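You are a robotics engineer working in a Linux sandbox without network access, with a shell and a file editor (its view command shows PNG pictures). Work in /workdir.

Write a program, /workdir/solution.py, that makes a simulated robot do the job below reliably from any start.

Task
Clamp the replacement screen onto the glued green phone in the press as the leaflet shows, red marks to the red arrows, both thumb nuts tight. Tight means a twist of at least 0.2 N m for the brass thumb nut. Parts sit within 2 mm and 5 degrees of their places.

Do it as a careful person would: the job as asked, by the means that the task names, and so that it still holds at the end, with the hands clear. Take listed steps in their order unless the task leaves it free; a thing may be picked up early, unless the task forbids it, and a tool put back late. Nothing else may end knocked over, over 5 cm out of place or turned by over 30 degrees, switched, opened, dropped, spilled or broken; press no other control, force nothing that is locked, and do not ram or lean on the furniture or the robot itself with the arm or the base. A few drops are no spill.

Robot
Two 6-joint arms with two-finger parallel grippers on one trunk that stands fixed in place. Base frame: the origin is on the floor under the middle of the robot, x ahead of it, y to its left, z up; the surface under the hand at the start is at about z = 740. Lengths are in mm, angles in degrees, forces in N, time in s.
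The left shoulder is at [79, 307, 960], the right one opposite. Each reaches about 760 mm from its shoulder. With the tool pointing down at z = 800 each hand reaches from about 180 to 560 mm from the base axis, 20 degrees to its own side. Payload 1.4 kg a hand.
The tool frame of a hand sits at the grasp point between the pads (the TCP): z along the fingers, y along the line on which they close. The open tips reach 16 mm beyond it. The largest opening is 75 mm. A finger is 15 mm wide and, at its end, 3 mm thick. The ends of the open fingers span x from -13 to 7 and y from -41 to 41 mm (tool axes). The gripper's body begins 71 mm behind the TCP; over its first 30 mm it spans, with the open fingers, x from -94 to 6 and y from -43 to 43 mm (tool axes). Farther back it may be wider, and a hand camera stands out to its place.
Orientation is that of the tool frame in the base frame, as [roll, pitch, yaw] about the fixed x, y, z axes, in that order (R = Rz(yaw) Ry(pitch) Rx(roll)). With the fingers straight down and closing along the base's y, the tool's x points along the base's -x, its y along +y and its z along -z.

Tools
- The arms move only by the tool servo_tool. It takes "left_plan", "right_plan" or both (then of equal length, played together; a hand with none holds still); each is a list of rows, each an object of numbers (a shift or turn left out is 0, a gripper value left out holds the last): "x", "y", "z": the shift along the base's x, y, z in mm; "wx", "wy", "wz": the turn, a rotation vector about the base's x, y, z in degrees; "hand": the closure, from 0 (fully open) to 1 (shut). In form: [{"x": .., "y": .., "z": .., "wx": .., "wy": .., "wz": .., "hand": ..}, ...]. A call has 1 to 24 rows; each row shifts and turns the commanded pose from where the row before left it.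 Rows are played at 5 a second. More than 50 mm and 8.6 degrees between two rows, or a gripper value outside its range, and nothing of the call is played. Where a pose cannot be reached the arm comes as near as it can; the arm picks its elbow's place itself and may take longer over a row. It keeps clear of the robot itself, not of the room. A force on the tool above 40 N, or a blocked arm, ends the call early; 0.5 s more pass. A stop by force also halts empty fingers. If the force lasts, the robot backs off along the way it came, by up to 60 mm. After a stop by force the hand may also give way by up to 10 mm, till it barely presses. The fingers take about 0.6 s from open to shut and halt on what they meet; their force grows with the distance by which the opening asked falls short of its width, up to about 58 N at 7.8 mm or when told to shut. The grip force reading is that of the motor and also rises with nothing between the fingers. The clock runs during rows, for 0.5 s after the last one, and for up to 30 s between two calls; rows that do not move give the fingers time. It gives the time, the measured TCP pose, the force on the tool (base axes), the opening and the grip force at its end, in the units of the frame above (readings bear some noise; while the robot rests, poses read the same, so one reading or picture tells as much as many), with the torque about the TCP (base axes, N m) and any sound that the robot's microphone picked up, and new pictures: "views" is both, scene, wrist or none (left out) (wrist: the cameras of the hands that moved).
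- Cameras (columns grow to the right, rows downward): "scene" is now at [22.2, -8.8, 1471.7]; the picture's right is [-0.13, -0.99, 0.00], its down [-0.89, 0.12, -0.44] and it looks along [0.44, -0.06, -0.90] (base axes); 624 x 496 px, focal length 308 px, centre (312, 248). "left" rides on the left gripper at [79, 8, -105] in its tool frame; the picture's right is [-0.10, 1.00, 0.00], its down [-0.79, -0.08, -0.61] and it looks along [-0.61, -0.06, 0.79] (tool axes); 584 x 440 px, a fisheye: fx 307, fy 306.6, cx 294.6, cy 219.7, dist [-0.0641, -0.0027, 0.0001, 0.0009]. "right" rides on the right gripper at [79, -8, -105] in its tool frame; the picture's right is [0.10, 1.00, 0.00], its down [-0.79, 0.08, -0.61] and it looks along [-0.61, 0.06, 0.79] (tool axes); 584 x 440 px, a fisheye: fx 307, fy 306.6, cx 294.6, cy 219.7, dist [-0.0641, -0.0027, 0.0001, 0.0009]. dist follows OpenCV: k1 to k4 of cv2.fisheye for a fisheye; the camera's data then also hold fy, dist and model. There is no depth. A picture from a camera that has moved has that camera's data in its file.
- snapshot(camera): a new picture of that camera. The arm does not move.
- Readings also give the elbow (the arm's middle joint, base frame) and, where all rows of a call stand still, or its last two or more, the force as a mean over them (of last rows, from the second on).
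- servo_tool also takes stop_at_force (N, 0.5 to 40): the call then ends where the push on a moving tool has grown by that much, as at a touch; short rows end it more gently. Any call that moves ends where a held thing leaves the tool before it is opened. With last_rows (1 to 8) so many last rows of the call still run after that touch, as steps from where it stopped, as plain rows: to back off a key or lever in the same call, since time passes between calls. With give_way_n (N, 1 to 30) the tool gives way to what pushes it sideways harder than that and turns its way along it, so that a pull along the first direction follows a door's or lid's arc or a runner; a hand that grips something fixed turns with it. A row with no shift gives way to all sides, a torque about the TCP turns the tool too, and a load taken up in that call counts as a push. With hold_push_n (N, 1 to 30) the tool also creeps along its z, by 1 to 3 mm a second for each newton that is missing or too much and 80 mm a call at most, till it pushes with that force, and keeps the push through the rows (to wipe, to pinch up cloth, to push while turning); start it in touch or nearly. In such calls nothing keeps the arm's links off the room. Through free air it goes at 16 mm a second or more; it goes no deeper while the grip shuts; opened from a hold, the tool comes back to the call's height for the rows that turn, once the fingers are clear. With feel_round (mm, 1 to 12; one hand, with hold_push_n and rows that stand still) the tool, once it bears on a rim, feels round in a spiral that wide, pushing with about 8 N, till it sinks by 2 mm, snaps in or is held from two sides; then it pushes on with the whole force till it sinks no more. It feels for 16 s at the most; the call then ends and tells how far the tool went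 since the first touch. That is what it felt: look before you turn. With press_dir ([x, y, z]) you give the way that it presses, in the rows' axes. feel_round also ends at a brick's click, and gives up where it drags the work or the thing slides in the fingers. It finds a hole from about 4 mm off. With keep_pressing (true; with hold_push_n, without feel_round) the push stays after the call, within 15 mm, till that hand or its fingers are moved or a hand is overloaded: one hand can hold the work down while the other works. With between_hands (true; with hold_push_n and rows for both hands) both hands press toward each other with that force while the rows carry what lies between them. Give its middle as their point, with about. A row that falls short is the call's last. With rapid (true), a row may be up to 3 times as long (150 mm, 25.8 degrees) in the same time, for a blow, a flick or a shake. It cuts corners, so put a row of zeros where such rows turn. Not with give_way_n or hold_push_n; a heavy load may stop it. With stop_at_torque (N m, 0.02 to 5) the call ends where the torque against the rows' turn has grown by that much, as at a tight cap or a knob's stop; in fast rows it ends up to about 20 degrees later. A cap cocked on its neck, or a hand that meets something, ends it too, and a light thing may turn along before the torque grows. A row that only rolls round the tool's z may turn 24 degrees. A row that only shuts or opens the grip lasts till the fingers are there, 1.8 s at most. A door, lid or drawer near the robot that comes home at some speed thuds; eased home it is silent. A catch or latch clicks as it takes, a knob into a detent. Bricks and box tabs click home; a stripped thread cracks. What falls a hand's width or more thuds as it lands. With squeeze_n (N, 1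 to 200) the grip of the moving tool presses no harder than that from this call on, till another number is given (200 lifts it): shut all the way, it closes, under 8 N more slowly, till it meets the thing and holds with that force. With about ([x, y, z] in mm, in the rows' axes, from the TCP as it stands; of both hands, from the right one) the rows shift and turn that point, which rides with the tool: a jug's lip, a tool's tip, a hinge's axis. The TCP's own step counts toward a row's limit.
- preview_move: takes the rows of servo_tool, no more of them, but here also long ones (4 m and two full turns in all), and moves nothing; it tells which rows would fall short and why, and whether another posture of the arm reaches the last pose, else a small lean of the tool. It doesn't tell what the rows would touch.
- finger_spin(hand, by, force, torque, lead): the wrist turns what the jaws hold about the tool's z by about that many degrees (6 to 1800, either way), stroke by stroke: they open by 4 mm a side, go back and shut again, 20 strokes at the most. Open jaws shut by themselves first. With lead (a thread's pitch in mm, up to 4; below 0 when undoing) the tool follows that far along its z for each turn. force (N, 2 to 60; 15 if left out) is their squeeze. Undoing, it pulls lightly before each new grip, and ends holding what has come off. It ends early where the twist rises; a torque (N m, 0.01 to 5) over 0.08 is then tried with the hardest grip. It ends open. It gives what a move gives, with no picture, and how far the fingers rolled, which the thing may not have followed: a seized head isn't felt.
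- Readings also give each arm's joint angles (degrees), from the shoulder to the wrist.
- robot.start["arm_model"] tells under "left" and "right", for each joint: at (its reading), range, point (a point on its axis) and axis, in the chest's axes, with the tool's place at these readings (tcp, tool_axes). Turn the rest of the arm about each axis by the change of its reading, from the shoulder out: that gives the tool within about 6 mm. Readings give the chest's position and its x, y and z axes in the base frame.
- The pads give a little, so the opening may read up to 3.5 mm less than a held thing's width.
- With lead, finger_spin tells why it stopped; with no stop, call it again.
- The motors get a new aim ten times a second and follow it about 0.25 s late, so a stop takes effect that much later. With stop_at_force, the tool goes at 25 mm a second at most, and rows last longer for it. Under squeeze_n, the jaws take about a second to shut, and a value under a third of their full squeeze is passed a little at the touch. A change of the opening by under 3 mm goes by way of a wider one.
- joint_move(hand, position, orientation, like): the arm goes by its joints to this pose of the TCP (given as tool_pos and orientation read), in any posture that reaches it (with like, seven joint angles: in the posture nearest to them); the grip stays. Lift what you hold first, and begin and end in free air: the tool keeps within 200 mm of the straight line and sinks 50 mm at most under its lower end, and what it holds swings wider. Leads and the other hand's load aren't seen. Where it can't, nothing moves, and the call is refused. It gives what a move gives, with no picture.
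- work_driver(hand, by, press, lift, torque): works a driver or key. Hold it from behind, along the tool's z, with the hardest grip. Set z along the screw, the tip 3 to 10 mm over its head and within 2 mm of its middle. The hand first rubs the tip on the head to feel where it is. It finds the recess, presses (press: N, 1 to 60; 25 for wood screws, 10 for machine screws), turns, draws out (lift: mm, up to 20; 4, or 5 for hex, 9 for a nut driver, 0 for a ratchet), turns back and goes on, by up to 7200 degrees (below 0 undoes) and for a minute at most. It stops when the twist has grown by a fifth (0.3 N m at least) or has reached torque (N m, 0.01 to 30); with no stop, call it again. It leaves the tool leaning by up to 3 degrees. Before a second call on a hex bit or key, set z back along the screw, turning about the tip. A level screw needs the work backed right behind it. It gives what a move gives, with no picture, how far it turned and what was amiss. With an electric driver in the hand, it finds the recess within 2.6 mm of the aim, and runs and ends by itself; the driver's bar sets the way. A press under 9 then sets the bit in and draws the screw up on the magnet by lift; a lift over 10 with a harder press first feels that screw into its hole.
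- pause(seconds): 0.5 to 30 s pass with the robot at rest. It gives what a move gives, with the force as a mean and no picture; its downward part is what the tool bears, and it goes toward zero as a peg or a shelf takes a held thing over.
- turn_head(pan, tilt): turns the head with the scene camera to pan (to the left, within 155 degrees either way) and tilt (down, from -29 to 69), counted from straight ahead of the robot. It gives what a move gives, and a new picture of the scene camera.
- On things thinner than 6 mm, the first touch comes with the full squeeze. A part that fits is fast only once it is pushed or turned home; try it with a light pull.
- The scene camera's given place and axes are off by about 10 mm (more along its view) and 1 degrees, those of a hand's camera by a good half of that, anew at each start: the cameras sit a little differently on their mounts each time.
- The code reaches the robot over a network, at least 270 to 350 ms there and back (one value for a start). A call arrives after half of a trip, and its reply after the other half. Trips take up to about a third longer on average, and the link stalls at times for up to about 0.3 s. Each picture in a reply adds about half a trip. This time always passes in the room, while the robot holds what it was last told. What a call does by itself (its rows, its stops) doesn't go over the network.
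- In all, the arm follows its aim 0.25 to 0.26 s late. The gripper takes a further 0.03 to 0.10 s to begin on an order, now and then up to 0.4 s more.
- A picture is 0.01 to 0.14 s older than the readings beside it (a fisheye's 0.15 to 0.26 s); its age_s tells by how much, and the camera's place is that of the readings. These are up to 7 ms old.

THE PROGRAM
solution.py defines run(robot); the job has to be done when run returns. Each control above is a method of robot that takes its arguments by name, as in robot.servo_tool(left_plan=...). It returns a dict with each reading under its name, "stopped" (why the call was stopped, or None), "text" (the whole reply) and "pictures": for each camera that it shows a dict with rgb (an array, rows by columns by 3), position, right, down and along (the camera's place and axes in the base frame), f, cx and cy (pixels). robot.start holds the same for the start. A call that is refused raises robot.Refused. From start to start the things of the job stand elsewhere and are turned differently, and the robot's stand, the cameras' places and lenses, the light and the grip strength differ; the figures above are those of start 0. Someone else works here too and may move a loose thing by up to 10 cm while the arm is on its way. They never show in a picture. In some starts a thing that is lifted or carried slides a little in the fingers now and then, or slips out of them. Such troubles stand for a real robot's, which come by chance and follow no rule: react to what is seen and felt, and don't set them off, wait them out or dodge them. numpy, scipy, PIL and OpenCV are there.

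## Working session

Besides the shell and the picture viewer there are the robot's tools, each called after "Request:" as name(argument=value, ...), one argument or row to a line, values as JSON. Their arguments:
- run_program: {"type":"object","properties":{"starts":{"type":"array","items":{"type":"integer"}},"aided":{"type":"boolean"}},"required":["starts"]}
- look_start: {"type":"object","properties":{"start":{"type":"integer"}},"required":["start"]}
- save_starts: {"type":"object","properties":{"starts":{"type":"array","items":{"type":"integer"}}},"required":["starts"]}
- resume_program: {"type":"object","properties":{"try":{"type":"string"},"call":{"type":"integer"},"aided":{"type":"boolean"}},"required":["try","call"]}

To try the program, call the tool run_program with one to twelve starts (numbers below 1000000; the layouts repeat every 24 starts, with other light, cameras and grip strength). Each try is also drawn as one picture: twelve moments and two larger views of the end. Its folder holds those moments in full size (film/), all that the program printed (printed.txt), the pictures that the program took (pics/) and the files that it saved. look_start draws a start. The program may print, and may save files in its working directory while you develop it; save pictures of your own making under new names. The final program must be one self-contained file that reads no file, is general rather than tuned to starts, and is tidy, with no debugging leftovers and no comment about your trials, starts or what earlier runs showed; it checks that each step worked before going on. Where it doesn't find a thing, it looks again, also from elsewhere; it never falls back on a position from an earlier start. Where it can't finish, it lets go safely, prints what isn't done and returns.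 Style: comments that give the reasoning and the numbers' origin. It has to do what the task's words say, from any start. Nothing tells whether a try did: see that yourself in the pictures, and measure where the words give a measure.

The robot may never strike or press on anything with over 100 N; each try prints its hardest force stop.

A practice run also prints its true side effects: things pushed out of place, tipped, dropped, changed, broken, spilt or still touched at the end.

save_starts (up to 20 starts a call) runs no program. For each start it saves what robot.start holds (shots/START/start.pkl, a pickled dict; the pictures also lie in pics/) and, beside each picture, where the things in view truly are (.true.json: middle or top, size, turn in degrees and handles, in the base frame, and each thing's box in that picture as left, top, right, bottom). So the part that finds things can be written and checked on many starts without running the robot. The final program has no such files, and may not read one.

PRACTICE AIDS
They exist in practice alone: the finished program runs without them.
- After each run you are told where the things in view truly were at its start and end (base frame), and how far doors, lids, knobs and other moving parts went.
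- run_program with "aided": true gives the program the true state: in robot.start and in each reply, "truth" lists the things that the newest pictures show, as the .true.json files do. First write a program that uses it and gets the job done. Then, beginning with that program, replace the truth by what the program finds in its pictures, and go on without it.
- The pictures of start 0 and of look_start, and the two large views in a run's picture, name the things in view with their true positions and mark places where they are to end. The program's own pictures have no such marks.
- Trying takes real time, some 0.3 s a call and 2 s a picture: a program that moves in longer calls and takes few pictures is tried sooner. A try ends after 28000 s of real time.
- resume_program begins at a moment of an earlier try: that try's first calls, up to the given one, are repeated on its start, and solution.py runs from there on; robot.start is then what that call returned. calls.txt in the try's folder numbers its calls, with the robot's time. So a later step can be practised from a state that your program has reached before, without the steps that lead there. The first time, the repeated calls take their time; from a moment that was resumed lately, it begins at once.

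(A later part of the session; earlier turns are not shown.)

```bash
cd /workdir && cat src/40_arm.py
```

```text
# ---------------------------------------------------------------- the arms
# Joints in this program's order: azimuth, shoulder, elbow, wrist pitch, wrist swing, roll.
# Link lengths and ranges are those of robot.start['arm_model'], the ranges less a margin.

UPPER_ARM, FOREARM, WRIST, HAND = 264.0, np.array([-60, 0, 245]), 74.0, np.array([44, 0, 166.3])
JOINT_LIMITS = np.array([140, 115, 165, 86.5, 80, 117])
FINGERTIP = np.array([1, 0, 15.4])      # middle of the flat tips, 11 mm long, in the tool frame
CLEAR = PRESS_TOP + STUD_TOP + 26       # a nut just set on stands 7 mm over its stud; the arm sags by 10
# Friction lets each joint trail its aim by about this much (degrees), going up and going down.
LAGS = np.array([(.2, .7, .3, .28, .38, .35), (-.2, -1.05, -.25, -.3, -.38, -.35)])
SCATTER = .12                           # degrees by which a joint that slips stops short or beyond
FOLD = np.array([0, -.49, 1, -.51, 0, 0])       # the bend of the elbow that moves the tool least


def pinch(place, depth, yaw, tilt=0.0, lean=0.0):
    """The tool pose in which the fingertips' lowest corner is `depth` under a pose's origin. With no
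    yaw the camera is on its -x side; tilt lowers the camera; lean raises one finger over the other."""
    middle = place @ shift(z=5.5 * np.sin(np.radians(tilt)) - depth)
    return middle @ turn('z', yaw) @ turn('x', lean) @ turn('y', 180 - tilt) @ shift(*-FINGERTIP)


def over(tool, height):
    return shift(z=height) @ tool


def aloft(tool):
    """A tool pose, raised so that the fingers and what they hold clear the studs."""
    return over(tool, max(0, CLEAR - carry(tool, FINGERTIP)[2]))


class Arm:
    """One arm. `joints` are the motors' readings; `offsets` is what the pictures say must be added
    to them to get the true posture; `anchor` shifts the result so that both arms and the scene camera
    agree on where the press is. Moves are queued as rows; Body.play sends them."""

    def __init__(self, name, start):
        self.name, self.side = name, 1 if name == 'left' else -1
        self.root, self.anchor = shift(60, 300 * self.side, start['chest position'][2]), np.eye(4)
        self.rows, self.droop = [], 0.0
        # The shape in the fingers, its pose in the tool frame, and the tool's pose as it was taken.
        self.load = self.held = self.taken_at = None
        # Six joint offsets (degrees) and x, y and yaw of the thing last watched, with their covariance.
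        self.belief, self.doubt, self.watched = np.zeros(9), np.diag([1, 1, 2, 4, 4, 4, 1, 1, 1.]), None
        self.aim = self.joints = self.last_learned = self.posture(start)
        self.read(start)
        self.mount = inv(self.tool) @ Picture(start['pictures'][name]).camera

    offsets = property(lambda self: self.belief[:6])
    lags = property(lambda self: LAGS + (0, self.droop, 0, 0, 0, 0))
    foot = property(lambda self: self.anchor @ self.root)
    tool = property(lambda self: self.true_tool(self.joints))
    tips = property(lambda self: self.tool @ shift(*FINGERTIP))
    camera = property(lambda self: self.tool @ self.mount)

    def posture(self, reply):
        a = reply[self.name + '_joint angles']
        q = np.array([-self.side * a[0], a[1], a[3], a[4], self.side * (90 - a[5]), -self.side * a[6]])
        # The angles come in tenths of a degree, nearly 1 mm at the tool; its place is read finer.
        rest = reply[self.name + '_tool_pos'] - self.tool_at(q)[:3, 3]
        return q + np.linalg.pinv(self.levers(q)) @ rest

    def read(self, reply):
        q = self.posture(reply)
        # The readings scatter by up to 0.8 mm at the tool, which on a stretched arm is a degree of
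        # FOLD. Within that, the elbow is taken to be where its aim and its friction leave it.
        likely, most = np.clip(self.joints, *self.aim - self.lags), .8 / np.linalg.norm(self.levers(q) @ FOLD)
        self.joints = self.goal = q + .8 * np.clip((likely - q)[2], -most, most) * FOLD
        self.opening = reply[self.name + '_gripper_width']
        self.force, self.torque = np.array(reply[self.name + '_force']), np.array(reply[self.name + '_torque'])

    def note_droop(self):
        """In free air the shoulder trails by one of its two lags; the weight that it bears shifts both."""
        excess = min((self.aim - self.joints - self.lags)[:, 1], key=abs)
        self.droop = np.clip(self.droop + .6 * excess, -.7, .7)

    def tool_at(self, q):
        return (self.root @ turn('z', q[0]) @ shift(20) @ turn('y', q[1]) @ shift(z=UPPER_ARM)
                @ turn('y', q[2]) @ shift(*FOREARM) @ turn('y', q[3]) @ shift(z=WRIST)
                @ turn('x', q[4]) @ turn('z', q[5]) @ shift(*HAND))

    def levers(self, q):
        """How far each joint shifts the tool, in mm a degree."""
        return slopes_of(lambda q: self.tool_at(q)[:3, 3], q)

    def lowered(self, q, by):
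        """The posture in which the shoulder alone has lowered the tool by so many mm."""
        return q - (0, by / self.levers(q)[2, 1], 0, 0, 0, 0)

    def true_tool(self, q):
        return self.anchor @ self.tool_at(q + self.offsets)

    def solve(self, tool):
        """The readings at which the tool truly has this pose, and the arm's length to spare (mm)."""
        hand = inv(self.foot) @ tool @ shift(*-HAND)
        azimuth = np.degrees(np.arctan2(hand[1, 3], hand[0, 3]))
        hand = shift(-20) @ turn('z', -azimuth) @ hand
        pitch, swing = np.degrees([np.arctan2(hand[0, 2], hand[2, 2]) % (2 * np.pi), np.arcsin(-hand[1, 2])])
        roll = yaw_of(turn('x', -swing) @ turn('y', -pitch) @ hand)
        out, _, up = hand[:3, 3] - turn('y', pitch)[:3, 2] * WRIST
        span, forearm = np.hypot(out, up), np.linalg.norm(FOREARM)
        # The elbow is never quite straightened: what is too far is only pointed at.
        bend = np.arccos(np.clip((span ** 2 - UPPER_ARM ** 2 - forearm ** 2) / (2 * UPPER_ARM * forearm), -1, .988))
        shoulder = np.degrees(np.arctan2(out, up) - np.arctan2(np.sin(bend), UPPER_ARM / forearm + np.cos(bend)))
        elbow = np.degrees(bend - np.arctan2(FOREARM[0], FOREARM[2]))
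        q = np.array([azimuth, shoulder, elbow, pitch - shoulder - elbow, swing, roll])
        return q - self.offsets, UPPER_ARM + forearm - span

    def reaches(self, *tools, margin=4):
        """Whether the hand gets to all these poses and over them, with so many mm of arm to spare."""
        postures = map(self.solve, [*tools, *map(aloft, tools)])
        return all(spare > margin and (np.abs(q) < JOINT_LIMITS).all() for q, spare in postures)

    def bearing(self, place):
        return direction(self.foot, place)

    def go(self, tool, pace=1.0):
        """Queues a move by the joints. pace: the share of the longest row that is allowed."""
        goal, spare = self.solve(tool)
        if spare < -15 or (np.abs(goal) > JOINT_LIMITS + 6).any():
            raise Trouble(f'the {self.name} hand cannot reach {tool[:3, 3].round()}')
        return self.go_joints(np.clip(goal, -JOINT_LIMITS, JOINT_LIMITS), pace)

    def rise(self):
        """Straight up, gently at first."""
        tool = self.true_tool(self.goal)
        if carry(tool, FINGERTIP)[2] < CLEAR - 14:
            self.go(over(tool, 12), .2)
        return self.go(aloft(tool))

    def travel(self, tool):
        """Up, across and down to a pose; with a load at half pace, so that it is never flung."""
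        self.rise().go(aloft(tool), .5 if self.load else .99)
        return self.go(tool, .3) if carry(tool, FINGERTIP)[2] < CLEAR else self

    def go_joints(self, goal, pace=1.0):
        # Each joint is aimed beyond its goal by its lag. In small moves one that has stuck with
        # more than that keeps some of the excess, and one that is to stay keeps what it has.
        gap, lag, (up, down) = goal - self.goal, self.aim - self.goal, self.lags
        if np.abs(gap).max() > 3:
            lag = np.clip(lag, down, up)
        lag = np.select([gap > .02, gap < -.02], [np.clip(lag, up, up + LAGS[0]), np.clip(lag, down + LAGS[1], down)], lag)
        self.goal = goal
        return self.aim_at(np.clip(goal + lag, -JOINT_LIMITS - .8, JOINT_LIMITS + .8), pace)

    def aim_at(self, aim, pace):
        for count in itertools.count(1):
            ahead = np.linspace(1, 0, count + 1) ** (1 if pace >= 1 else 1.7)   # slow moves ease out
            tools = [self.tool_at(aim + share * (self.aim - aim)) for share in ahead]
            steps = np.array([np.r_[b[:3, 3] - a[:3, 3], to_step(b @ inv(a))[3:]] for a, b in zip(tools, tools[1:])])
            if (np.linalg.norm(steps.reshape(-1, 2, 3), axis=2) < np.array([49, 8.5]) * pace).all():
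                break
        self.rows += [dict(zip(('x', 'y', 'z', 'wx', 'wy', 'wz'), step.tolist())) for step in steps]
        self.aim = aim
        return self

    def slacken(self):
        """Takes back what the aim lies beyond the place where the arm is held."""
        return self.aim_at(self.joints, .3)

    def sink(self, by):
        """Lowers the tool by the shoulder alone. The other joints are eased, so that friction holds them."""
        goal = self.lowered(self.joints, by)
        self.goal, aim = goal, np.where(goal == self.joints, (self.aim + goal) / 2, goal + self.lags[0])
        return self.aim_at(aim, .07)

    def wait(self, rows=1):
        self.rows += [{} for _ in range(rows)]
        return self

    def open_to(self, width, rows=1):
        """Queues an opening (mm) and so many rows for the fingers to get there."""
        self.rows.append({'hand': float(np.clip(1 - width / 75, 0, 1))})
        return self.wait(rows - 1)

    def grips(self, width):
        """Whether shut fingers have halted on a thing that wide; the pads give by up to 3.5 mm."""
        return width - 3.5 < self.opening < width + 3

    def covers(self):
        """The fingers and the gripper's body, as point clouds in the camera's frame."""
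        finger = np.r_[finger_shape(self.opening).points[:64], [(-55, self.opening / 2, -67)]]
        body = np.array(outline(box(-94, 6, -50, 50), 'dark', -66, spacing=10))[:, :3]
        return [carry(inv(self.mount), cloud)
                for cloud in (finger, finger * (1, -1, 1), np.r_[body, body - (0, 0, 50)])]

    def find_mount(self, picture):
        """The camera sits some millimetres off its given place; its view of the fingers tells where."""
        fingers, given = finger_shape(self.opening), inv(self.mount)
        into_tool = step_map(self.mount)
        spread = into_tool @ np.diag(np.square([4, 4, 10, .3, .3, .3])) @ into_tool.T
        fits = [picture.fit(fingers, shift(x, y, z) @ given, given, spread, reaches=(10, 6, 3, 2))
                for x in (-8, 0, 8) for y in (-8, 0, 8) for z in (-14, 0, 14)]
        best = max(fits, key=lambda fit: fit.hits)
        return picture.fit(fingers, best.seen, given, spread)

    def learn(self, shape, fit, height):
        """A Kalman step: a thing at rest lies level at a known height and stays where it is."""
        def miss(belief):
            seen = self.tool_at(self.joints + belief[:6]) @ self.mount @ fit.seen
            return to_step(inv(flat(*belief[6:8], height, belief[8])) @ seen)

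        # The links bend with the posture: about 0.3 degrees between far ones.
        travel = np.linalg.norm((self.joints - self.last_learned) * (.3, 1, 1, 1, 1, .3))
        self.doubt[:6, :6] += np.eye(6) * min(travel / 60, 1) * .3 ** 2
        self.last_learned = self.joints
        for anew in (shape is not self.watched, True):
            belief, doubt = self.belief.copy(), self.doubt.copy()
            if anew:
                where = inv(self.anchor) @ self.camera @ fit.seen
                belief[6:] = *where[:2, 3], yaw_of(where)
                doubt[6:], doubt[:, 6:] = 0, 0
                doubt[6:, 6:] = np.eye(3) * 1e4
            slopes, off = slopes_of(miss, belief), miss(belief)
            # Noise: half a pixel on the edges, 0.08 degrees of play in the gears, and the sizes' errors.
            noise = (np.linalg.inv(fit.information * 4 + np.eye(6) * 1e-4)
                     + slopes[:, :6] @ slopes[:, :6].T * .08 ** 2 + np.diag(np.square([.3, .3, .5, .3, .3, .15])))
            weight = np.linalg.inv(slopes @ doubt @ slopes.T + noise)
            if off @ weight @ off < 30:     # else the thing has moved, or is not lying as thought
                gain = doubt @ slopes.T @ weight
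                self.belief, self.doubt, self.watched = belief - gain @ off, doubt - gain @ slopes @ doubt, shape
                return


class Body:
    """The robot: sends the arms' rows and keeps their readings up to date."""

    def __init__(self, robot):
        self.robot = robot
        self.arms = self.left, self.right = Arm('left', robot.start), Arm('right', robot.start)

    def take(self, reply):
        for arm in self.arms:
            arm.read(reply)
        return reply

    def play(self, **options):
        """Plays what is queued, both arms at once."""
        count = max(len(arm.rows) for arm in self.arms)
        plans = {arm: arm.wait(count - len(arm.rows)).rows for arm in self.arms if arm.rows}
        for arm in plans:
            arm.rows = []
        for first in range(0, count, 24):
            rows = {arm.name + '_plan': plan[first:first + 24] for arm, plan in plans.items()}
            reply = self.take(self.robot.servo_tool(**rows, **options))
            if reply['stopped'] or 'out of reach' in reply['text']:
                self.retake_aims()
                raise Trouble(f"a move ended early ({reply['stopped'] or 'out of reach'})")

    def retake_aims(self):
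        """Rows count from the commanded poses, which a stop leaves unknown; joint_move sets them anew."""
        for arm in self.arms:
            arm.aim, tool = arm.joints, arm.tool_at(arm.joints)
            angles = Rotation.from_matrix(tool[:3, :3]).as_euler('xyz', degrees=True)
            try:
                self.take(self.robot.joint_move(hand=arm.name, position=tool[:3, 3].tolist(), orientation=angles.tolist()))
            except self.robot.Refused:
                pass    # the reading is within a few millimetres of it, which settle makes up for

    def nudge(self, arm, error):
        """Queues one correction, unless all is within its limit. error: a posture's errors over their limits."""
        arm.note_droop()
        now, slopes = error(arm.joints), slopes_of(error, arm.joints)
        if np.abs(now).max() < 1:
            return False

        def plan(used):     # each joint that moves adds its scatter, so as few as will do are moved
            moved = slopes * used
            step = np.linalg.solve(moved.T @ moved + .05 * np.eye(6), moved.T @ now)
            rest = now - moved @ step
            return (max(np.abs(rest).max(), .75), rest @ rest + np.square(moved * SCATTER).sum()), step

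        step = min((plan(used) for used in itertools.product((0, 1), repeat=6) if any(used)), key=lambda plan: plan[0])[1]
        arm.go_joints(arm.joints - step)
        return True

    def settle(self, arm, tool, sideways=1.5, height=1.5, tries=6):
        """Corrects the aim, in free air, till the fingertips are within so many mm of a pose's."""
        def error(q):       # a turn about the vertical counts by what it does 60 mm away, a tilt by 30
            now = arm.true_tool(q)
            off = np.r_[carry(now, FINGERTIP) - carry(tool, FINGERTIP), to_step(now @ inv(tool))[3:]]
            return off / (sideways, sideways, height, 2 * height, 2 * height, sideways)

        self.play()
        while tries and self.nudge(arm, error):
            arm.wait()
            self.play()
            tries -= 1

    def bear_down(self, arm, **options):
        """Lets the robot lower the tool till it pushes with 3 N; the soft wrist yields to more."""
        plan = {arm.name + '_plan': [{}] * 12}
        self.take(self.robot.servo_tool(**plan, hold_push_n=3, press_dir=[0, 0, -1], **options))
        arm.aim = arm.joints

    def picture(self, camera):
        return Picture(self.robot.snapshot(camera=camera)['pictures'][camera])
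```

```bash
cd /workdir && cat src/50_job.py
```

```text
# ---------------------------------------------------------------- finding and handling things

# Per part: the board it waits on and how far up that board (mm); its top over the press's when in
# place; how far it slides down brackets or studs; how far the fingertips reach down its side; the
# height over its place at which it is let go, which keeps the fingertips 4 mm over the part
# below, so that they neither drag it nor touch the glue; the squeeze (N).
Part = namedtuple('Part', 'board row top guide depth gap squeeze')
PARTS = {PHONE: Part(GREY_BOARD, -46, 7, 4, 5.5, .5, 30),
         SCREEN: Part(GREY_BOARD, 50, 7.5, 0, 3.4, 6.8, 20),
         PAD: Part(BLACK_BOARD, -4, 13, 0, 4.6, 4, 20),
         PLATE: Part(BLACK_BOARD, 84, PLATE_TOP, STUD_TOP - 13, 6.3, 3.5, 40)}
NUT_DEPTH = NUT_HEAD - 1                # of the fingertips, down a nut's knurled head
NUT_SLIDE = 9.0                         # of a nut down its stud, before the thread takes
NUT_LEAD = 1.0                          # of the M6 thread, per turn
FREE = (10, 10, 10, 4, 4, 4)            # how far (mm, degrees) a fit may stray when nothing is known,
LYING = (10, 10, .3, .4, .4, 4)         # when the thing's plane is known,
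LOOSE_NUT = (10, 10, 1.5, .4, .4, 4)    # for a nut far from where the arm has learned its posture,
UPRIGHT = (10, 10, .1, .1, .1, .1)      # for a stud,
GRIPPED = (6, .15, 6, 3, 8, 3)          # and when it sits between the pads


class Bench(Body):
    """Knows where things are, and picks them up and sets them down."""

    def __init__(self, robot):
        super().__init__(robot)
        self.places = {}                # the last known pose of the press, the boards and the parts
        self.nuts = []                  # the poses of the nuts that lie loose
        self.stack = {}                 # the parts in the press, with their poses in its frame
        self.on_stud = {}               # per arm whose stud has its nut: the degrees that it has been turned
        self.homes = {}                 # where the press or a board stood before it was drawn near
        self.fumbled = 0                # how many nuts have been taken up and not set down as planned
        self.misses = []                # the shapes on which the fingers have failed to shut
        self.setbacks = 0               # after each, first looks are taken from another place

    def park(self, *arms):
        """Beside the boards, where the scene camera sees past the arms."""
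        for arm in arms:
            spot = arm.anchor @ shift(250, 470 * arm.side, 880)
            arm.rise().go(pinch(spot, 0, arm.bearing(spot))).wait()

    def stud(self, arm):
        """The top of the stud on an arm's side."""
        studs = [self.places[PRESS] @ shift(x, 0, STUD_TOP) for x in (-STUD_X, STUD_X)]
        return shift(*max(studs, key=lambda stud: stud[1, 3] * arm.side)[:3, 3])

    def nut_top(self, arm):
        """How far the nut on an arm's stud stands over that stud."""
        return max(-NUT_SLIDE - self.on_stud[arm] / 360 * NUT_LEAD, PLATE_TOP - STUD_TOP) + NUT_HEIGHT

    def other(self, arm):
        return self.left if arm is self.right else self.right

    def arm_for(self, place):
        return min(self.arms, key=lambda arm: apart(arm.foot, place))

    def ground(self, place):
        """The height of the table, or of what covers it there."""
        tops = [(shape, self.places[shape]) for shape in (GREY_BOARD, BLACK_BOARD, PRESS)]
        tops += [(shape, self.places[PRESS] @ seat) for shape, seat in self.stack.items()]
        return max([top[2, 3] for shape, top in tops if outside(hull_of(shape.at(top)), place) < 4], default=TABLE)

    def survey(self):
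        """Finds all that lies loose with the scene camera, from other head poses if need be."""
        for pan, tilt in np.roll([(0, 58), (-12, 54), (12, 62)], -self.setbacks, 0).tolist():
            picture = Picture(self.take(self.robot.turn_head(pan=pan, tilt=tilt))['pictures']['scene'])
            missing = self.find_things(picture)
            if not missing:
                return
        raise Trouble(f'the {missing.name} is nowhere to be seen')

    def find_things(self, picture):
        """Notes the places of the things in a scene picture; gives the first that isn't there."""
        camera = picture.camera

        def find(shape, middle, height, reach, least):
            plane = inv(camera) @ shift(*middle[:2, 3], height)
            pattern = self.press_seen_from(camera, True) if shape is PRESS else shape
            _, seen = picture.search(pattern, plane, reach, np.arange(-180, 180, 5), 2.5)
            score, seen = picture.search(pattern, seen, (8, 8), np.arange(-3, 4), 1.5, (.97, .985, 1, 1.015, 1.03))
            seen[:3, 3] *= (height - camera[2, 3]) / (camera[2, :3] @ seen[:3, 3])
            where = level(camera @ seen, height)
            if shape not in (PRESS, PHONE, SCREEN) and where[1, 0] > 0:     # both ends are alike
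                where = where @ turn('z', 180)
            if shape is PRESS and self.stack and where[:2, 0] @ middle[:2, 0] < 0:      # its arrows may be hidden
                where = where @ turn('z', 180)
            if score > least:
                self.places[shape] = where
            return score > least

        if not find(PRESS, self.places.get(PRESS, shift(500)), PRESS_TOP, (160, 160) if self.stack else (280, 400), .25):
            return PRESS
        loose = [shape for shape in PARTS if shape not in self.stack]
        for shape in loose:
            # A part that is needed later may lie hidden under one that has slipped out of the fingers.
            if not find(shape, shift(500), RIB_TOP + shape.height, (280, 600), .25):
                if shape is loose[0] or shape not in self.places:
                    return shape
        for shape in (PHONE, PAD):
            board = PARTS[shape].board
            if not find(board, self.places.get(board, self.places[shape]), BOARD_TOP, (130, 130), .4):
                return board
        covers = [shape.at(inv(camera) @ self.places[shape]) for shape in loose]
        covers += [NUT.at(inv(camera) @ over(self.stud(arm), self.nut_top(arm))) for arm in self.on_stud]
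        spots = [camera @ seen for _, seen in picture.nut_spots(inv(camera) @ shift(500, 0, TABLE + 13), (320, 600), covers)]
        spots = [spot for spot in spots if apart(self.arm_for(spot).foot, spot) < 740 and abs(spot[1, 3]) < 580]
        self.nuts = []
        for spot in spots[:2 - len(self.on_stud)]:      # it lies on the highest thing in its line of sight
            tops = np.array([PRESS_TOP + PLATE_TOP, PRESS_TOP, BOARD_TOP, TABLE]) + NUT_HEIGHT
            places = [shift(*on_plane(shift(z=top - 2), camera, spot), top) for top in tops]
            self.nuts.append(next(nut for nut in places if self.ground(nut) > nut[2, 3] - NUT_HEIGHT - 2))
        return NUT if len(self.nuts) + len(self.on_stud) < 2 else None

    def vantage(self, arm, tool):
        """The pose for a first look at a thing, varied with each setback."""
        varied = tool @ shift(*[(0, 0, 0), (10, 20, -10), (10, -20, -10), (20, 0, -25)][self.setbacks % 4])
        return aloft(varied if arm.reaches(varied) else tool)

    def look(self, arm):
        """Plays what is queued and takes the hand's picture, once the arm has come to rest."""
        if arm.rows:
            arm.wait()
        self.play()
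        return self.picture(arm.name)

    def see(self, arm, picture, shape, guess, reach=6, stray=FREE, covers=()):
        """Fits a thing that lies within `reach` mm of the guess in a hand's picture."""
        covers = arm.covers() + [carry(inv(arm.camera), cloud) for cloud in covers]
        expected, wide, metal = inv(arm.camera) @ guess, reach > 10, shape in (NUT, NUT_TOP, STUD)
        yaws = (0,) if metal else np.arange(-12, 13, 3) if wide else (-3, -1.5, 0, 1.5, 3)
        pattern = nut_silhouette(np.eye(4), inv(expected)[:3, 3]) if shape is NUT else shape

        def search(*scales):
            return picture.search(pattern, expected, (reach, reach), yaws, 1.5 if wide else .8, scales, covers)[1]

        starts, passes = [search(1)], [(5, 4, 3, 2, 2)] + [(10, 7, 5, 4, 3, 2, 2)] * wide
        if wide and stray is FREE:      # it may lie higher, lower or aslant
            starts += [search(.92, .96), search(1.04, 1.08, 1.14)]
            starts += [starts[0] @ turn(axis, by) for axis in 'xy' for by in (-12, 12)]
        fit = max((picture.fit(shape, start, expected if stray is GRIPPED else start, np.diag(np.square(stray)), covers, reaches)
                   for start in starts for reaches in passes), key=lambda fit: fit.hits)
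        self.note(arm, picture, shape, guess, fit, 0)  #DEV
        if fit.share < (.4 if metal or PLATE in self.stack else .55) or fit.hits < min(.15 * len(shape.points), 20):
            raise Trouble(f'the {shape.name} is not where it was expected')
        return fit

    def press_seen_from(self, camera, with_plate):
        """The press, less the edges that the parts in it hide. The plate helps to find it, but has play."""
        if not self.stack:
            return PRESS
        eye = (inv(self.places[PRESS]) @ camera)[:3, 3]
        areas = [hull_of(shadow(shape.at(seat), eye)) for shape, seat in self.stack.items()]
        samples = PRESS.samples[[all(outside(area, shift(*spot)) > 1.2 for area in areas) for spot in shadow(PRESS.points, eye)]]
        if with_plate and PLATE in self.stack:
            samples = np.r_[samples, np.c_[carry(self.stack[PLATE], PLATE.points), PLATE.samples[:, 3:]]]
        return Shape(PRESS.name, PRESS.rim, PRESS.height, samples)

    def see_press(self, arm, picture, reach=6):
        """Gives the press's pose. An arm's own idea of a place is off by up to 15 mm, so it is tied to it."""
        press = self.places[PRESS]
        covers = [arm.load.at(arm.tool @ arm.held)] if arm.load else []
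        covers += [NUT.at(over(self.stud(side), self.nut_top(side))) for side in self.on_stud if reach <= 10]
        fit = self.see(arm, picture, self.press_seen_from(arm.camera, reach > 10), press, reach, covers=covers)
        if reach <= 10 or PLATE not in self.stack:
            arm.learn(PRESS, fit, PRESS_TOP)
        seen = arm.camera @ fit.seen
        arm.anchor = shift(*-on_plane(shift(*press[:3, 3]), arm.camera, seen)) @ arm.anchor
        self.places[PRESS] = flat(*press[:3, 3], yaw_of(seen))
        return self.see_press(arm, picture) if reach > 10 and self.stack else arm.camera @ fit.seen

    def see_part(self, arm, picture, shape, guess, reach):
        """The pose of a loose part. One that lies flat on its ribs also tells the arm its posture."""
        fit = self.see(arm, picture, shape, guess, reach)
        where = arm.camera @ fit.seen
        if abs(where[2, 3] - shape.height - RIB_TOP) < 4 and tilt_of(where) < 3 and self.ground(where) == BOARD_TOP:
            arm.learn(shape, fit, RIB_TOP + shape.height)
            return level(arm.camera @ fit.seen)
        return level(where) if tilt_of(where) < 2 else where

    def see_nut(self, arm, picture, guess, reach, shape=NUT):
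        guess = flat(*guess[:3, 3], direction(arm.camera, guess))
        fit = self.see(arm, picture, shape, guess, reach, LOOSE_NUT if shape is NUT else LYING)
        return shift(*(arm.camera @ fit.seen)[:3, 3])

    def see_load(self, arm, picture, reach=6):
        """Measures how the held thing sits in the fingers."""
        guess = arm.tool @ shift(y=-arm.held[1, 3]) @ arm.held
        # A nut is too small to show its distance.
        shape, stray = (NUT_TOP, LYING) if arm.load is NUT else (arm.load, GRIPPED)
        arm.held = arm.mount @ self.see(arm, picture, shape, guess, reach, stray).seen

    def grasp(self, arm, tool, shape, where, squeeze):
        """Closes the fingers on a thing, from just above it, and lifts it."""
        self.settle(arm.go(tool, .15).wait(), tool, 2, .7 if shape is SCREEN else 1)
        arm.open_to(0, 3)
        self.play(squeeze_n=squeeze)
        if not arm.grips(shape.width):
            self.misses.append(shape)
            raise Trouble(f'the fingers shut to {arm.opening:.0f} mm, not on the {shape.name}')
        arm.load, arm.held, arm.taken_at = shape, inv(arm.tool) @ where, tool
        arm.rise()

    def let_go(self, arm):
        arm.open_to(arm.opening + 25, 3).rise()
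        arm.load = None

    def depth_on(self, shape, where):
        """On the stack the fingertips have to stay 2 mm over the phone, which is wider than the pad."""
        on_stack = shape is PAD and self.ground(where) > PRESS_TOP
        return PARTS[shape].depth - 1.1 * on_stack

    def grip_on(self, arm, shape, where, tilt):
        """A tool pose across a part's middle, camera to the arm's own side; None if out of reach."""
        options = itertools.product((0, 3, -3, 6, -6, 9, -9, 12, -12), (0, 1.5, -1.5, 3, -3))
        for twist, lean in sorted(options, key=lambda option: abs(option[0]) + 3 * abs(option[1])):
            tool = pinch(where, self.depth_on(shape, where), 90 - 90 * arm.side + twist, tilt, lean)
            if arm.reaches(tool):
                return tool

    def reach_out(self, arm, depth, *places):
        """The least outward tilt with which a hand gets to all these places."""
        for tilt in range(0, 52, 3):
            if arm.reaches(*[pinch(place, depth, arm.bearing(place), tilt) for place in places], margin=10 - tilt / 12):
                return tilt
        return np.inf

    def find_nut(self, arm, nut, tilt=0, twists=(0, 45, -45, 90, -90)):
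        """Brings the open hand over a loose nut, turned by the first of these angles that leaves room
        for the fingers and tilted by at least that much. Gives the nut's pose, so turned, and the tilt."""
        def crowding(twist):
            fingers = [nut @ turn('z', arm.bearing(nut) + twist) @ shift(y=aside) for aside in (-26, 26)]
            return not arm.reaches(pinch(nut, NUT_DEPTH, arm.bearing(nut) + twist, tilt)), max(nut[2, 3] - NUT_HEAD, *map(self.ground, fingers))

        where, twist = nut, min(twists, key=crowding)
        arm.open_to(45)
        for above, reach in ((60, 45), (18, 8)):
            tilt = max(tilt, self.nut_tilt(arm, where))
            tool = over(pinch(where, NUT_DEPTH, arm.bearing(where) + twist, tilt), above)
            arm.travel(self.vantage(arm, tool)) if reach > 10 else arm.go(tool, .5)
            where = self.see_nut(arm, self.look(arm), level(where, nut[2, 3]), reach)
        return where @ turn('z', arm.bearing(where) + twist), tilt

    def nut_tilt(self, arm, *places):
        tilt = self.reach_out(arm, NUT_DEPTH, *places)
        if tilt == np.inf:
            raise Trouble('a nut lies out of reach')
        return tilt

    def pick_nut(self, arm, nut, tilt, depth=NUT_DEPTH):
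        where, tilt = self.find_nut(arm, nut, tilt)
        self.fumbled += 1
        # Tilted fingers touch with their near corner, which has to come abreast of the nut's middle.
        self.grasp(arm, pinch(where @ shift(5 * np.sin(np.radians(tilt))), depth, 0, tilt), NUT, where, 50)
        self.nuts = [other for other in self.nuts if other is not nut]

    def set_down(self, arm, tool):
        """Lays the held thing on the table, a board or its ribs."""
        self.settle(arm.travel(over(tool, 12)).go(over(tool, .5), .1).wait(), over(tool, .5), 3, 1.5, 3)
        self.let_go(arm)
        self.play()

    def shelve_nut(self, nut):
        """Moves a nut to the free front of a board, well away from the press. Gives its new pose."""
        boards = [self.places[board] for board in [BLACK_BOARD] + [GREY_BOARD] * (SCREEN in self.stack)]
        board = min(boards, key=lambda board: apart(self.arm_for(board).foot, nut))
        arm, others = self.arm_for(board), [other for other in self.nuts if other is not nut]
        spots = [shift(*carry(board, (x, -78, NUT_HEIGHT))) for x in (-65, 0, 65)]
        spot = max(spots, key=lambda spot: (all(apart(spot, other) > 50 for other in others), apart(spot, self.places[PRESS])))
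        if apart(nut, spot) < 15:
            return nut
        self.park(self.other(arm))
        self.play()
        # This deep the fingers also get hold of the head of a nut that lies hub up.
        self.pick_nut(arm, nut, self.nut_tilt(arm, spot), NUT_HEIGHT - 4 if self.fumbled else NUT_DEPTH)
        self.set_down(arm, self.holding_nut_at(arm, spot))
        self.fumbled -= 1
        self.nuts.append(spot)
        return spot

    def holding_nut_at(self, arm, place):
        """The tool pose that brings the held nut to a place and points away from the arm's foot."""
        return place @ turn('z', arm.bearing(place) - yaw_of(inv(arm.held)) - 180) @ inv(arm.held)

    def clear_way(self, *clouds):
        """Takes the loose nuts out of the area that these point clouds span."""
        for nut in list(self.nuts):
            if self.ground(nut) == TABLE and outside(hull_of(*clouds), nut) < NUT_RADIUS + 12:
                self.shelve_nut(nut)

    def drag(self, arms, move):
        """Shifts what these hands grip, and lets go. Gives the shift that was made."""
        starts, way = {arm: arm.tool for arm in arms}, move[:2, 3]
        asked = made = np.zeros(2)
        # A hand that trails far, or has to push with twice what the loaded press takes, has met something.
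        while (way - made) @ way > 3 * np.linalg.norm(way) and np.linalg.norm(asked - made) < 55:
            asked = asked + (way - made) * min(.6, 9 / np.linalg.norm(way - made))
            for arm in arms:
                aim = arm.solve(shift(*asked) @ starts[arm])[0]
                aim[3:5] += (arm.aim - arm.joints)[3:5]     # the wrist yields by 5 mm a newton, which is made up for
                arm.aim_at(np.clip(aim, -JOINT_LIMITS, JOINT_LIMITS), 1)
            self.play()
            made = np.mean([(arm.tool - starts[arm])[:2, 3] for arm in arms], 0)
            print('drag', way, asked, made, [arm.force for arm in arms], [round((arm.tool - starts[arm])[2, 3]) for arm in arms])  #DEV
            if max(np.linalg.norm(arm.force[:2]) for arm in arms) > 22:
                break
        for arm in arms:        # unloaded first, or the hands would jump when they open
            arm.slacken().wait()
        self.play()
        made = np.mean([(arm.tool - starts[arm])[:2, 3] for arm in arms], 0)
        for arm in arms:
            arm.slacken().open_to(45, 3).rise()
        self.play()
        return shift(*made)
```

```bash
cd /workdir && sed -n 1,300p src/60_steps.py
```

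```text
# ---------------------------------------------------------------- the job

# The twist (N m) that a nut must resist beyond the arm's own friction: twice the 0.2 that is asked,
# since that friction scatters by up to 0.1. The hardest grip holds up to about 0.8.
TIGHT = .42


class Job(Bench):
    def __init__(self, robot):
        super().__init__(robot)
        self.friction = {arm: [] for arm in self.arms}      # the twists read while the nuts ran free
        self.tuned = self.clamped = False

    def work(self):
        """Does whatever is still to do, from a fresh look at the bench."""
        self.free_hands()
        self.orient()
        for shape in PARTS:
            if shape not in self.stack:
                self.lay(shape)
        for arm in (self.right, self.left):
            if arm not in self.on_stud:
                self.put_nut_on(arm)
        if not self.clamped:
            self.clamp()
        self.tidy_up()

    def undone(self):
        steps = [f'the {shape.name} is not in the press' for shape in PARTS if shape not in self.stack]
        steps += [f'the {arm.name} stud has no nut' for arm in self.arms if arm not in self.on_stud]
        return steps + ['the press or a board is not back in its place' if self.clamped else 'the nuts are not tight']

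    def free_hands(self):
        """What is still held goes back to where it was taken from."""
        self.play()
        for arm in self.arms:
            if arm.load and arm.grips(arm.load.width):
                self.set_down(arm, arm.taken_at)
            elif arm.load or arm.opening < 70:
                self.let_go(arm)
        self.park(*self.arms)
        self.play()

    def orient(self):
        """Finds the things, and tunes both hands' cameras on their fingers and on the press."""
        self.survey()
        if not self.tuned:
            for arm in self.arms:
                pictures = Picture(self.robot.start['pictures'][arm.name]), self.picture(arm.name)
                arm.mount = inv(max(map(arm.find_mount, pictures), key=lambda fit: fit.hits).seen)
            self.tuned = True
        for arm in self.arms:
            arm.open_to(75).travel(self.vantage(arm, shift(y=35 * arm.side) @ self.on_stud_pose(arm, -55)))
        for arm in self.arms:
            self.see_press(arm, self.look(arm), 85)

    # -------- the press is drawn to where both arms can work on it, and pushed back at the end

    def on_stud_pose(self, arm, depth, *others):
        stud = self.stud(arm)
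        tilt = self.reach_out(arm, depth, stud, *others) + 3
        if tilt == np.inf:
            raise Trouble('the press stands out of reach')
        # Upright hands stay parallel, since their bodies would meet beyond the studs.
        return pinch(stud, depth, arm.bearing(stud) * min(1, tilt / 30), tilt)

    def slide_press(self, goal):
        """Both hands take the press by its studs, or by the nuts on them."""
        move, top = shift(*(goal - self.places[PRESS])[:2, 3]), max([PARTS[shape].top for shape in self.stack], default=0)

        def tool(arm):
            depth = NUT_DEPTH - self.nut_top(arm) if arm in self.on_stud else min(20, STUD_TOP - top - 3)
            return self.on_stud_pose(arm, depth, move @ self.stud(arm))

        self.homes.setdefault(PRESS, self.places[PRESS])
        self.park(*self.arms)
        self.play()
        for arm in self.arms:
            arm.open_to(50).travel(aloft(tool(arm)))
        tools = {}
        for arm in self.arms:       # each hand goes by its own view of the press
            self.see_press(arm, self.look(arm), 30)
            tools[arm] = tool(arm)
        for arm in self.arms:
            arm.travel(tools[arm]).wait()
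        for arm in self.arms:
            self.settle(arm, tools[arm], 2, 2)
        for arm in self.arms:
            arm.open_to(0, 4)
        self.play(squeeze_n=200 if self.stack else 35)
        if not all(arm.grips(NUT.width if arm in self.on_stud else 6) for arm in self.arms):
            raise Trouble('a hand has missed its stud')
        self.places[PRESS] = self.drag(self.arms, move) @ self.places[PRESS]
        for arm in self.arms:
            self.see_press(arm, self.look(arm), 15)
        if apart(self.places[PRESS], goal) > 15:
            raise Trouble('the press has not come along')

    def tidy_up(self):
        """What was drawn near goes back, to within 2 or 3 cm of where it stood."""
        for shape, home in reversed(self.homes.items()):
            away = apart(self.places[shape], home)
            if away > 35:
                move = shift(*(home - self.places[shape])[:2, 3] * (1 - 15 / away))
                self.slide_press(move @ self.places[PRESS]) if shape is PRESS else self.slide_board(shape, move)
        self.park(*self.arms)
        self.play()

    def work_tilt(self, press, margin):
        """The least tilt with which both hands lay parts into a press that stands there, if they
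        also reach straight down onto their nuts; else None."""
        studs = {arm: shift(*(press @ inv(self.places[PRESS]) @ self.stud(arm))[:3, 3]) for arm in self.arms}
        if all(arm.reaches(pinch(stud, 0, arm.bearing(stud)), margin=margin) for arm, stud in studs.items()):
            for tilt in (8, 12, 16, 20):
                if all(arm.reaches(pinch(press, 0, 90 - 90 * arm.side, tilt), margin=margin) for arm in self.arms):
                    return tilt

    def draw_press_near(self):
        press = self.places[PRESS]
        if (self.work_tilt(press, 0 if self.stack else 8) or 99) <= 16:
            return
        boards = [hull_of(board.at(self.places[board]), board.at(self.pull_for(shape) @ self.places[board]))
                  for shape, board in ((SCREEN, GREY_BOARD), (PLATE, BLACK_BOARD))]
        # The table is known to go on as far as the nearest thing on it.
        nearest = min([board[:, 0, 0].min() for board in boards] + [nut[0, 3] for nut in self.nuts])
        options = []
        for x, y in itertools.product(np.arange(max(nearest + 15, 370), 500, 10), range(-100, 101, 10)):
            spot = flat(x, y, PRESS_TOP, yaw_of(self.homes.get(PRESS, press)))
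            tilt = self.work_tilt(spot, 12)
            if tilt:
                way = hull_of(PRESS.at(press), *[PRESS.at(shift(y=aside) @ spot) for aside in (-15, 15)])
                overlap = sum(cv2.intersectConvexConvex(way, board)[0] for board in boards)
                options.append((apart(press, spot) + 6 * tilt + overlap / 5, spot))
        if not options:
            raise Trouble('there is no room for the press within reach')
        spot = min(options, key=lambda option: option[0])[1]
        self.clear_way(PRESS.at(press), PRESS.at(spot))
        self.slide_press(spot)

    # -------- the parts

    def pull_for(self, shape):
        """The shift toward its arm that brings a loose part within reach."""
        where = self.places[shape]
        arm = self.arm_for(self.places[PARTS[shape].board])
        if shape not in self.stack:
            way = (arm.foot - where)[:2, 3] / apart(arm.foot, where)
            for length in range(0, 150, 5):
                if self.grip_on(arm, shape, shift(*way * length) @ where, 12) is not None:
                    return shift(*way * (length + 15 if length else 0))
        return np.eye(4)

    def slide_board(self, board, move):
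        """Shifts a board by a rib of its front row, which is free by then."""
        where = self.places[board]
        arm = self.arm_for(where)
        row = min(part.row for part in PARTS.values() if part.board is board)
        rib = min((flat(x, row, RIB_TOP - BOARD_TOP, 90) for x in (-RIB_X, RIB_X)), key=lambda rib: apart(where @ rib, arm.foot))
        tilt = self.reach_out(arm, 5, *[shift(*(place @ rib)[:3, 3]) for place in (where, move @ where)]) + 3
        self.homes.setdefault(board, where)
        self.park(self.other(arm))
        arm.open_to(45).travel(aloft(pinch(where @ rib, 5, 0, tilt)))
        fit = self.see(arm, self.look(arm), board, where, 30, LYING)
        where = level(arm.camera @ fit.seen, BOARD_TOP)
        tool = pinch(where @ rib, 5.5, 0, tilt)
        self.settle(arm.open_to(30).travel(over(tool, 12)).go(tool, .15).wait(), tool, 3, 1)
        arm.open_to(0, 3)
        self.play(squeeze_n=45)
        if not arm.grips(RIB_WIDTH):
            raise Trouble(f'the fingers have missed the rib of the {board.name}')
        move, area = self.drag([arm], move), hull_of(board.at(where))
        self.places[board] = where
        self.places = {shape: move @ place if outside(area, place) < 0 else place for shape, place in self.places.items()}
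        self.nuts = [move @ nut if nut[2, 3] > TABLE + NUT_HEIGHT and outside(area, nut) < 20 else nut for nut in self.nuts]

    def ribs_of(self, shape):
        """The pose of a part that waits on its ribs."""
        return self.places[PARTS[shape].board] @ shift(0, PARTS[shape].row, RIB_TOP - BOARD_TOP + shape.height)

    def crowding(self, shape, where):
        """By how many mm the ground under the fingers is too high for a grip across a part at this place."""
        fingers = [where @ shift(y=side * (shape.width / 2 + 7)) for side in (-1, 1)]
        return max(0, *[self.ground(finger) - finger[2, 3] + min(shape.height - 2, 2) for finger in fingers])

    def pick_part(self, arm, shape, grip):
        """grip: gives the tool pose for a part's pose, or None. Tells whether there was one."""
        where = self.places[shape]
        arm.open_to(75)
        for above, reach in ((60, 45), (14, 6), (0, 0)):
            tool = grip(where)
            if tool is None:
                return False
            if above:
                arm.travel(self.vantage(arm, over(tool, above))) if reach > 10 else arm.go(over(tool, above), .5)
                self.places[shape] = where = self.see_part(arm, self.look(arm), shape, where, reach)
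        self.grasp(arm, tool, shape, where, PARTS[shape].squeeze)
        return True

    def put_back(self, arm, shape):
        """Takes a part that has strayed with whatever grip is in reach, and lays it on its ribs again."""
        spots = [self.ribs_of(shape) @ turn('z', by) for by in (0, 15, -15, 30, -30)]
        spots = [spot for spot in spots if self.grip_on(arm, shape, spot, 12) is not None] or spots
        options = itertools.product((0, 180), (0, 6, -6, 12, -12), range(0, 41, 8), (0, 5, -5, 10, -10, 15, -15))
        options = sorted(options, key=lambda option: option[0] / 20 + abs(option[1]) + abs(option[2] - 12) / 2 + 3 * abs(option[3]))
        ends = []

        def grip(where):
            favoured = (0, 15, -15, 30, -30)[self.misses.count(shape) % 5]
            along = min(range(-30, 31, 15), key=lambda x: 20 * round(self.crowding(shape, where @ shift(x))) + abs(x - favoured))
            for end, twist, tilt, lean in options:      # the raised finger too must reach down the part's side
                depth = self.depth_on(shape, where) + shape.width / 2 * abs(np.tan(np.radians(lean)))
                hold = pinch(shift(along), depth, 90 - 90 * arm.side + end + twist, tilt, lean)
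                ends[:] = [spot @ hold for spot in spots if arm.reaches(spot @ hold)] if arm.reaches(where @ hold) else []
                if ends:
                    return where @ hold

        if not self.pick_part(arm, shape, grip):
            raise Trouble(f'the {shape.name} lies out of reach')
        self.set_down(arm, ends[0])
        self.places[shape] = level(ends[0] @ arm.held)

    def check_load(self, arm, picture):
        """Close over the phone the screen's dark rim is lost, so it is fitted only if its marks have moved."""
        if arm.load is SCREEN:
            marks = arm.mount @ self.see(arm, picture, SCREEN_MARKS, arm.tool @ arm.held, 6, LYING).seen
            if np.linalg.norm(carry(marks, (-54, 0, 0)) - carry(arm.held, (-54, 0, 0))) < .5:
                return
        self.see_load(arm, picture)

    def seat(self, shape):
        """A part's place in the press's frame. The screen goes where the phone has come to lie."""
        return level(self.stack[PHONE] if shape is SCREEN else np.eye(4), PARTS[shape].top)

    def place_part(self, arm, shape):
        """Lines the held part up by pictures of it and the press, lowers it and lets it go."""
        part, seat = PARTS[shape], self.seat(shape)

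        def tool(above):
            return over(self.places[PRESS] @ seat @ inv(arm.held), above)

        def misfit(reach=6):
            picture = self.look(arm)
            self.see_load(arm, picture, 12) if reach > 6 else self.check_load(arm, picture)
            return inv(self.see_press(arm, picture, reach) @ seat) @ arm.tool @ arm.held

        def on_arc(above):      # from here the shoulder alone lowers the part to where it is to enter
            return arm.true_tool(arm.lowered(arm.solve(tool(entry))[0], entry - above))

        def off(q):
            return to_step(inv(tool(0) @ arm.held) @ arm.true_tool(q) @ arm.held)

        def error(q):
            height = off(q)[2]
            x, y, _, *turns = off(arm.lowered(q, height - entry) if part.guide else q)
            return np.array([x, y, height - hover, *turns]) / (play, play, 1.5, 1.3, 1, play)

        arm.travel(aloft(tool(part.guide + 20)))
        misfit(10 if shape is PLATE else 30)
        tips = [FINGERTIP + (x, y, 0) for x in (-5.5, 5.5) for y in (-shape.width / 2, shape.width / 2)]
        gap = part.gap + max(0, -carry(inv(arm.held), tips)[:, 2].min() - part.depth)
        entry, hover = (part.guide, part.guide + 4) if part.guide else (gap, gap)
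        arm.go(on_arc(hover + 8), .3)
        misfit()
        arm.note_droop()
        arm.go(on_arc(hover), .1)
        for attempt in range(45):
            play = (.35 if shape is PHONE else .5) + .01 * attempt      # the brackets leave 0.5 mm
            seen = misfit()
            print('misfit', to_step(seen), error(arm.joints), arm.force, arm.aim - arm.joints)  #DEV
            if self.nudge(arm, error):
                continue
            if not part.guide:
                break
            arm.sink(off(arm.joints)[2] - max(part.guide - 6, 0))
            seen = misfit()
            print('lowered', to_step(seen), shape.at(seen)[:, 2].max(), arm.force)  #DEV
            if shape.at(seen)[:, 2].max() < part.guide - 1.5:
                if seen[2, 3] > gap + 2:
                    self.settle(arm.go(tool(gap), .1).wait(), tool(gap), 3, 1.5, 3)
                arm.slacken()
                break
            arm.go(on_arc(hover + 3)).go(on_arc(hover), .05)
        else:
            raise Trouble(f'the {shape.name} could not be lined up')
        self.let_go(arm)

    def inspect(self, arm, shape):
        """Whether a part sits within 2 mm and 5 degrees of its place; only then it counts as in the press."""
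        picture, seat = self.look(arm), self.seat(shape)
        self.stack[shape] = seat
        try:
            press = self.see_press(arm, picture, 10)
        finally:
            del self.stack[shape]
        fit = self.see(arm, picture, *((SCREEN_MARKS, press @ seat, 8, LYING) if shape is SCREEN else (shape, press @ seat, 8)))
        off = inv(press @ seat) @ arm.camera @ fit.seen
        print('RESULT', shape.name, to_step(off))  #DEV
        if apart(off, np.eye(4)) < 2 and off[2, 3] < 2.5 and max(tilt_of(off), abs(yaw_of(off))) < 5:
            self.stack[shape] = seat @ level(off, 0)
        return shape in self.stack
```

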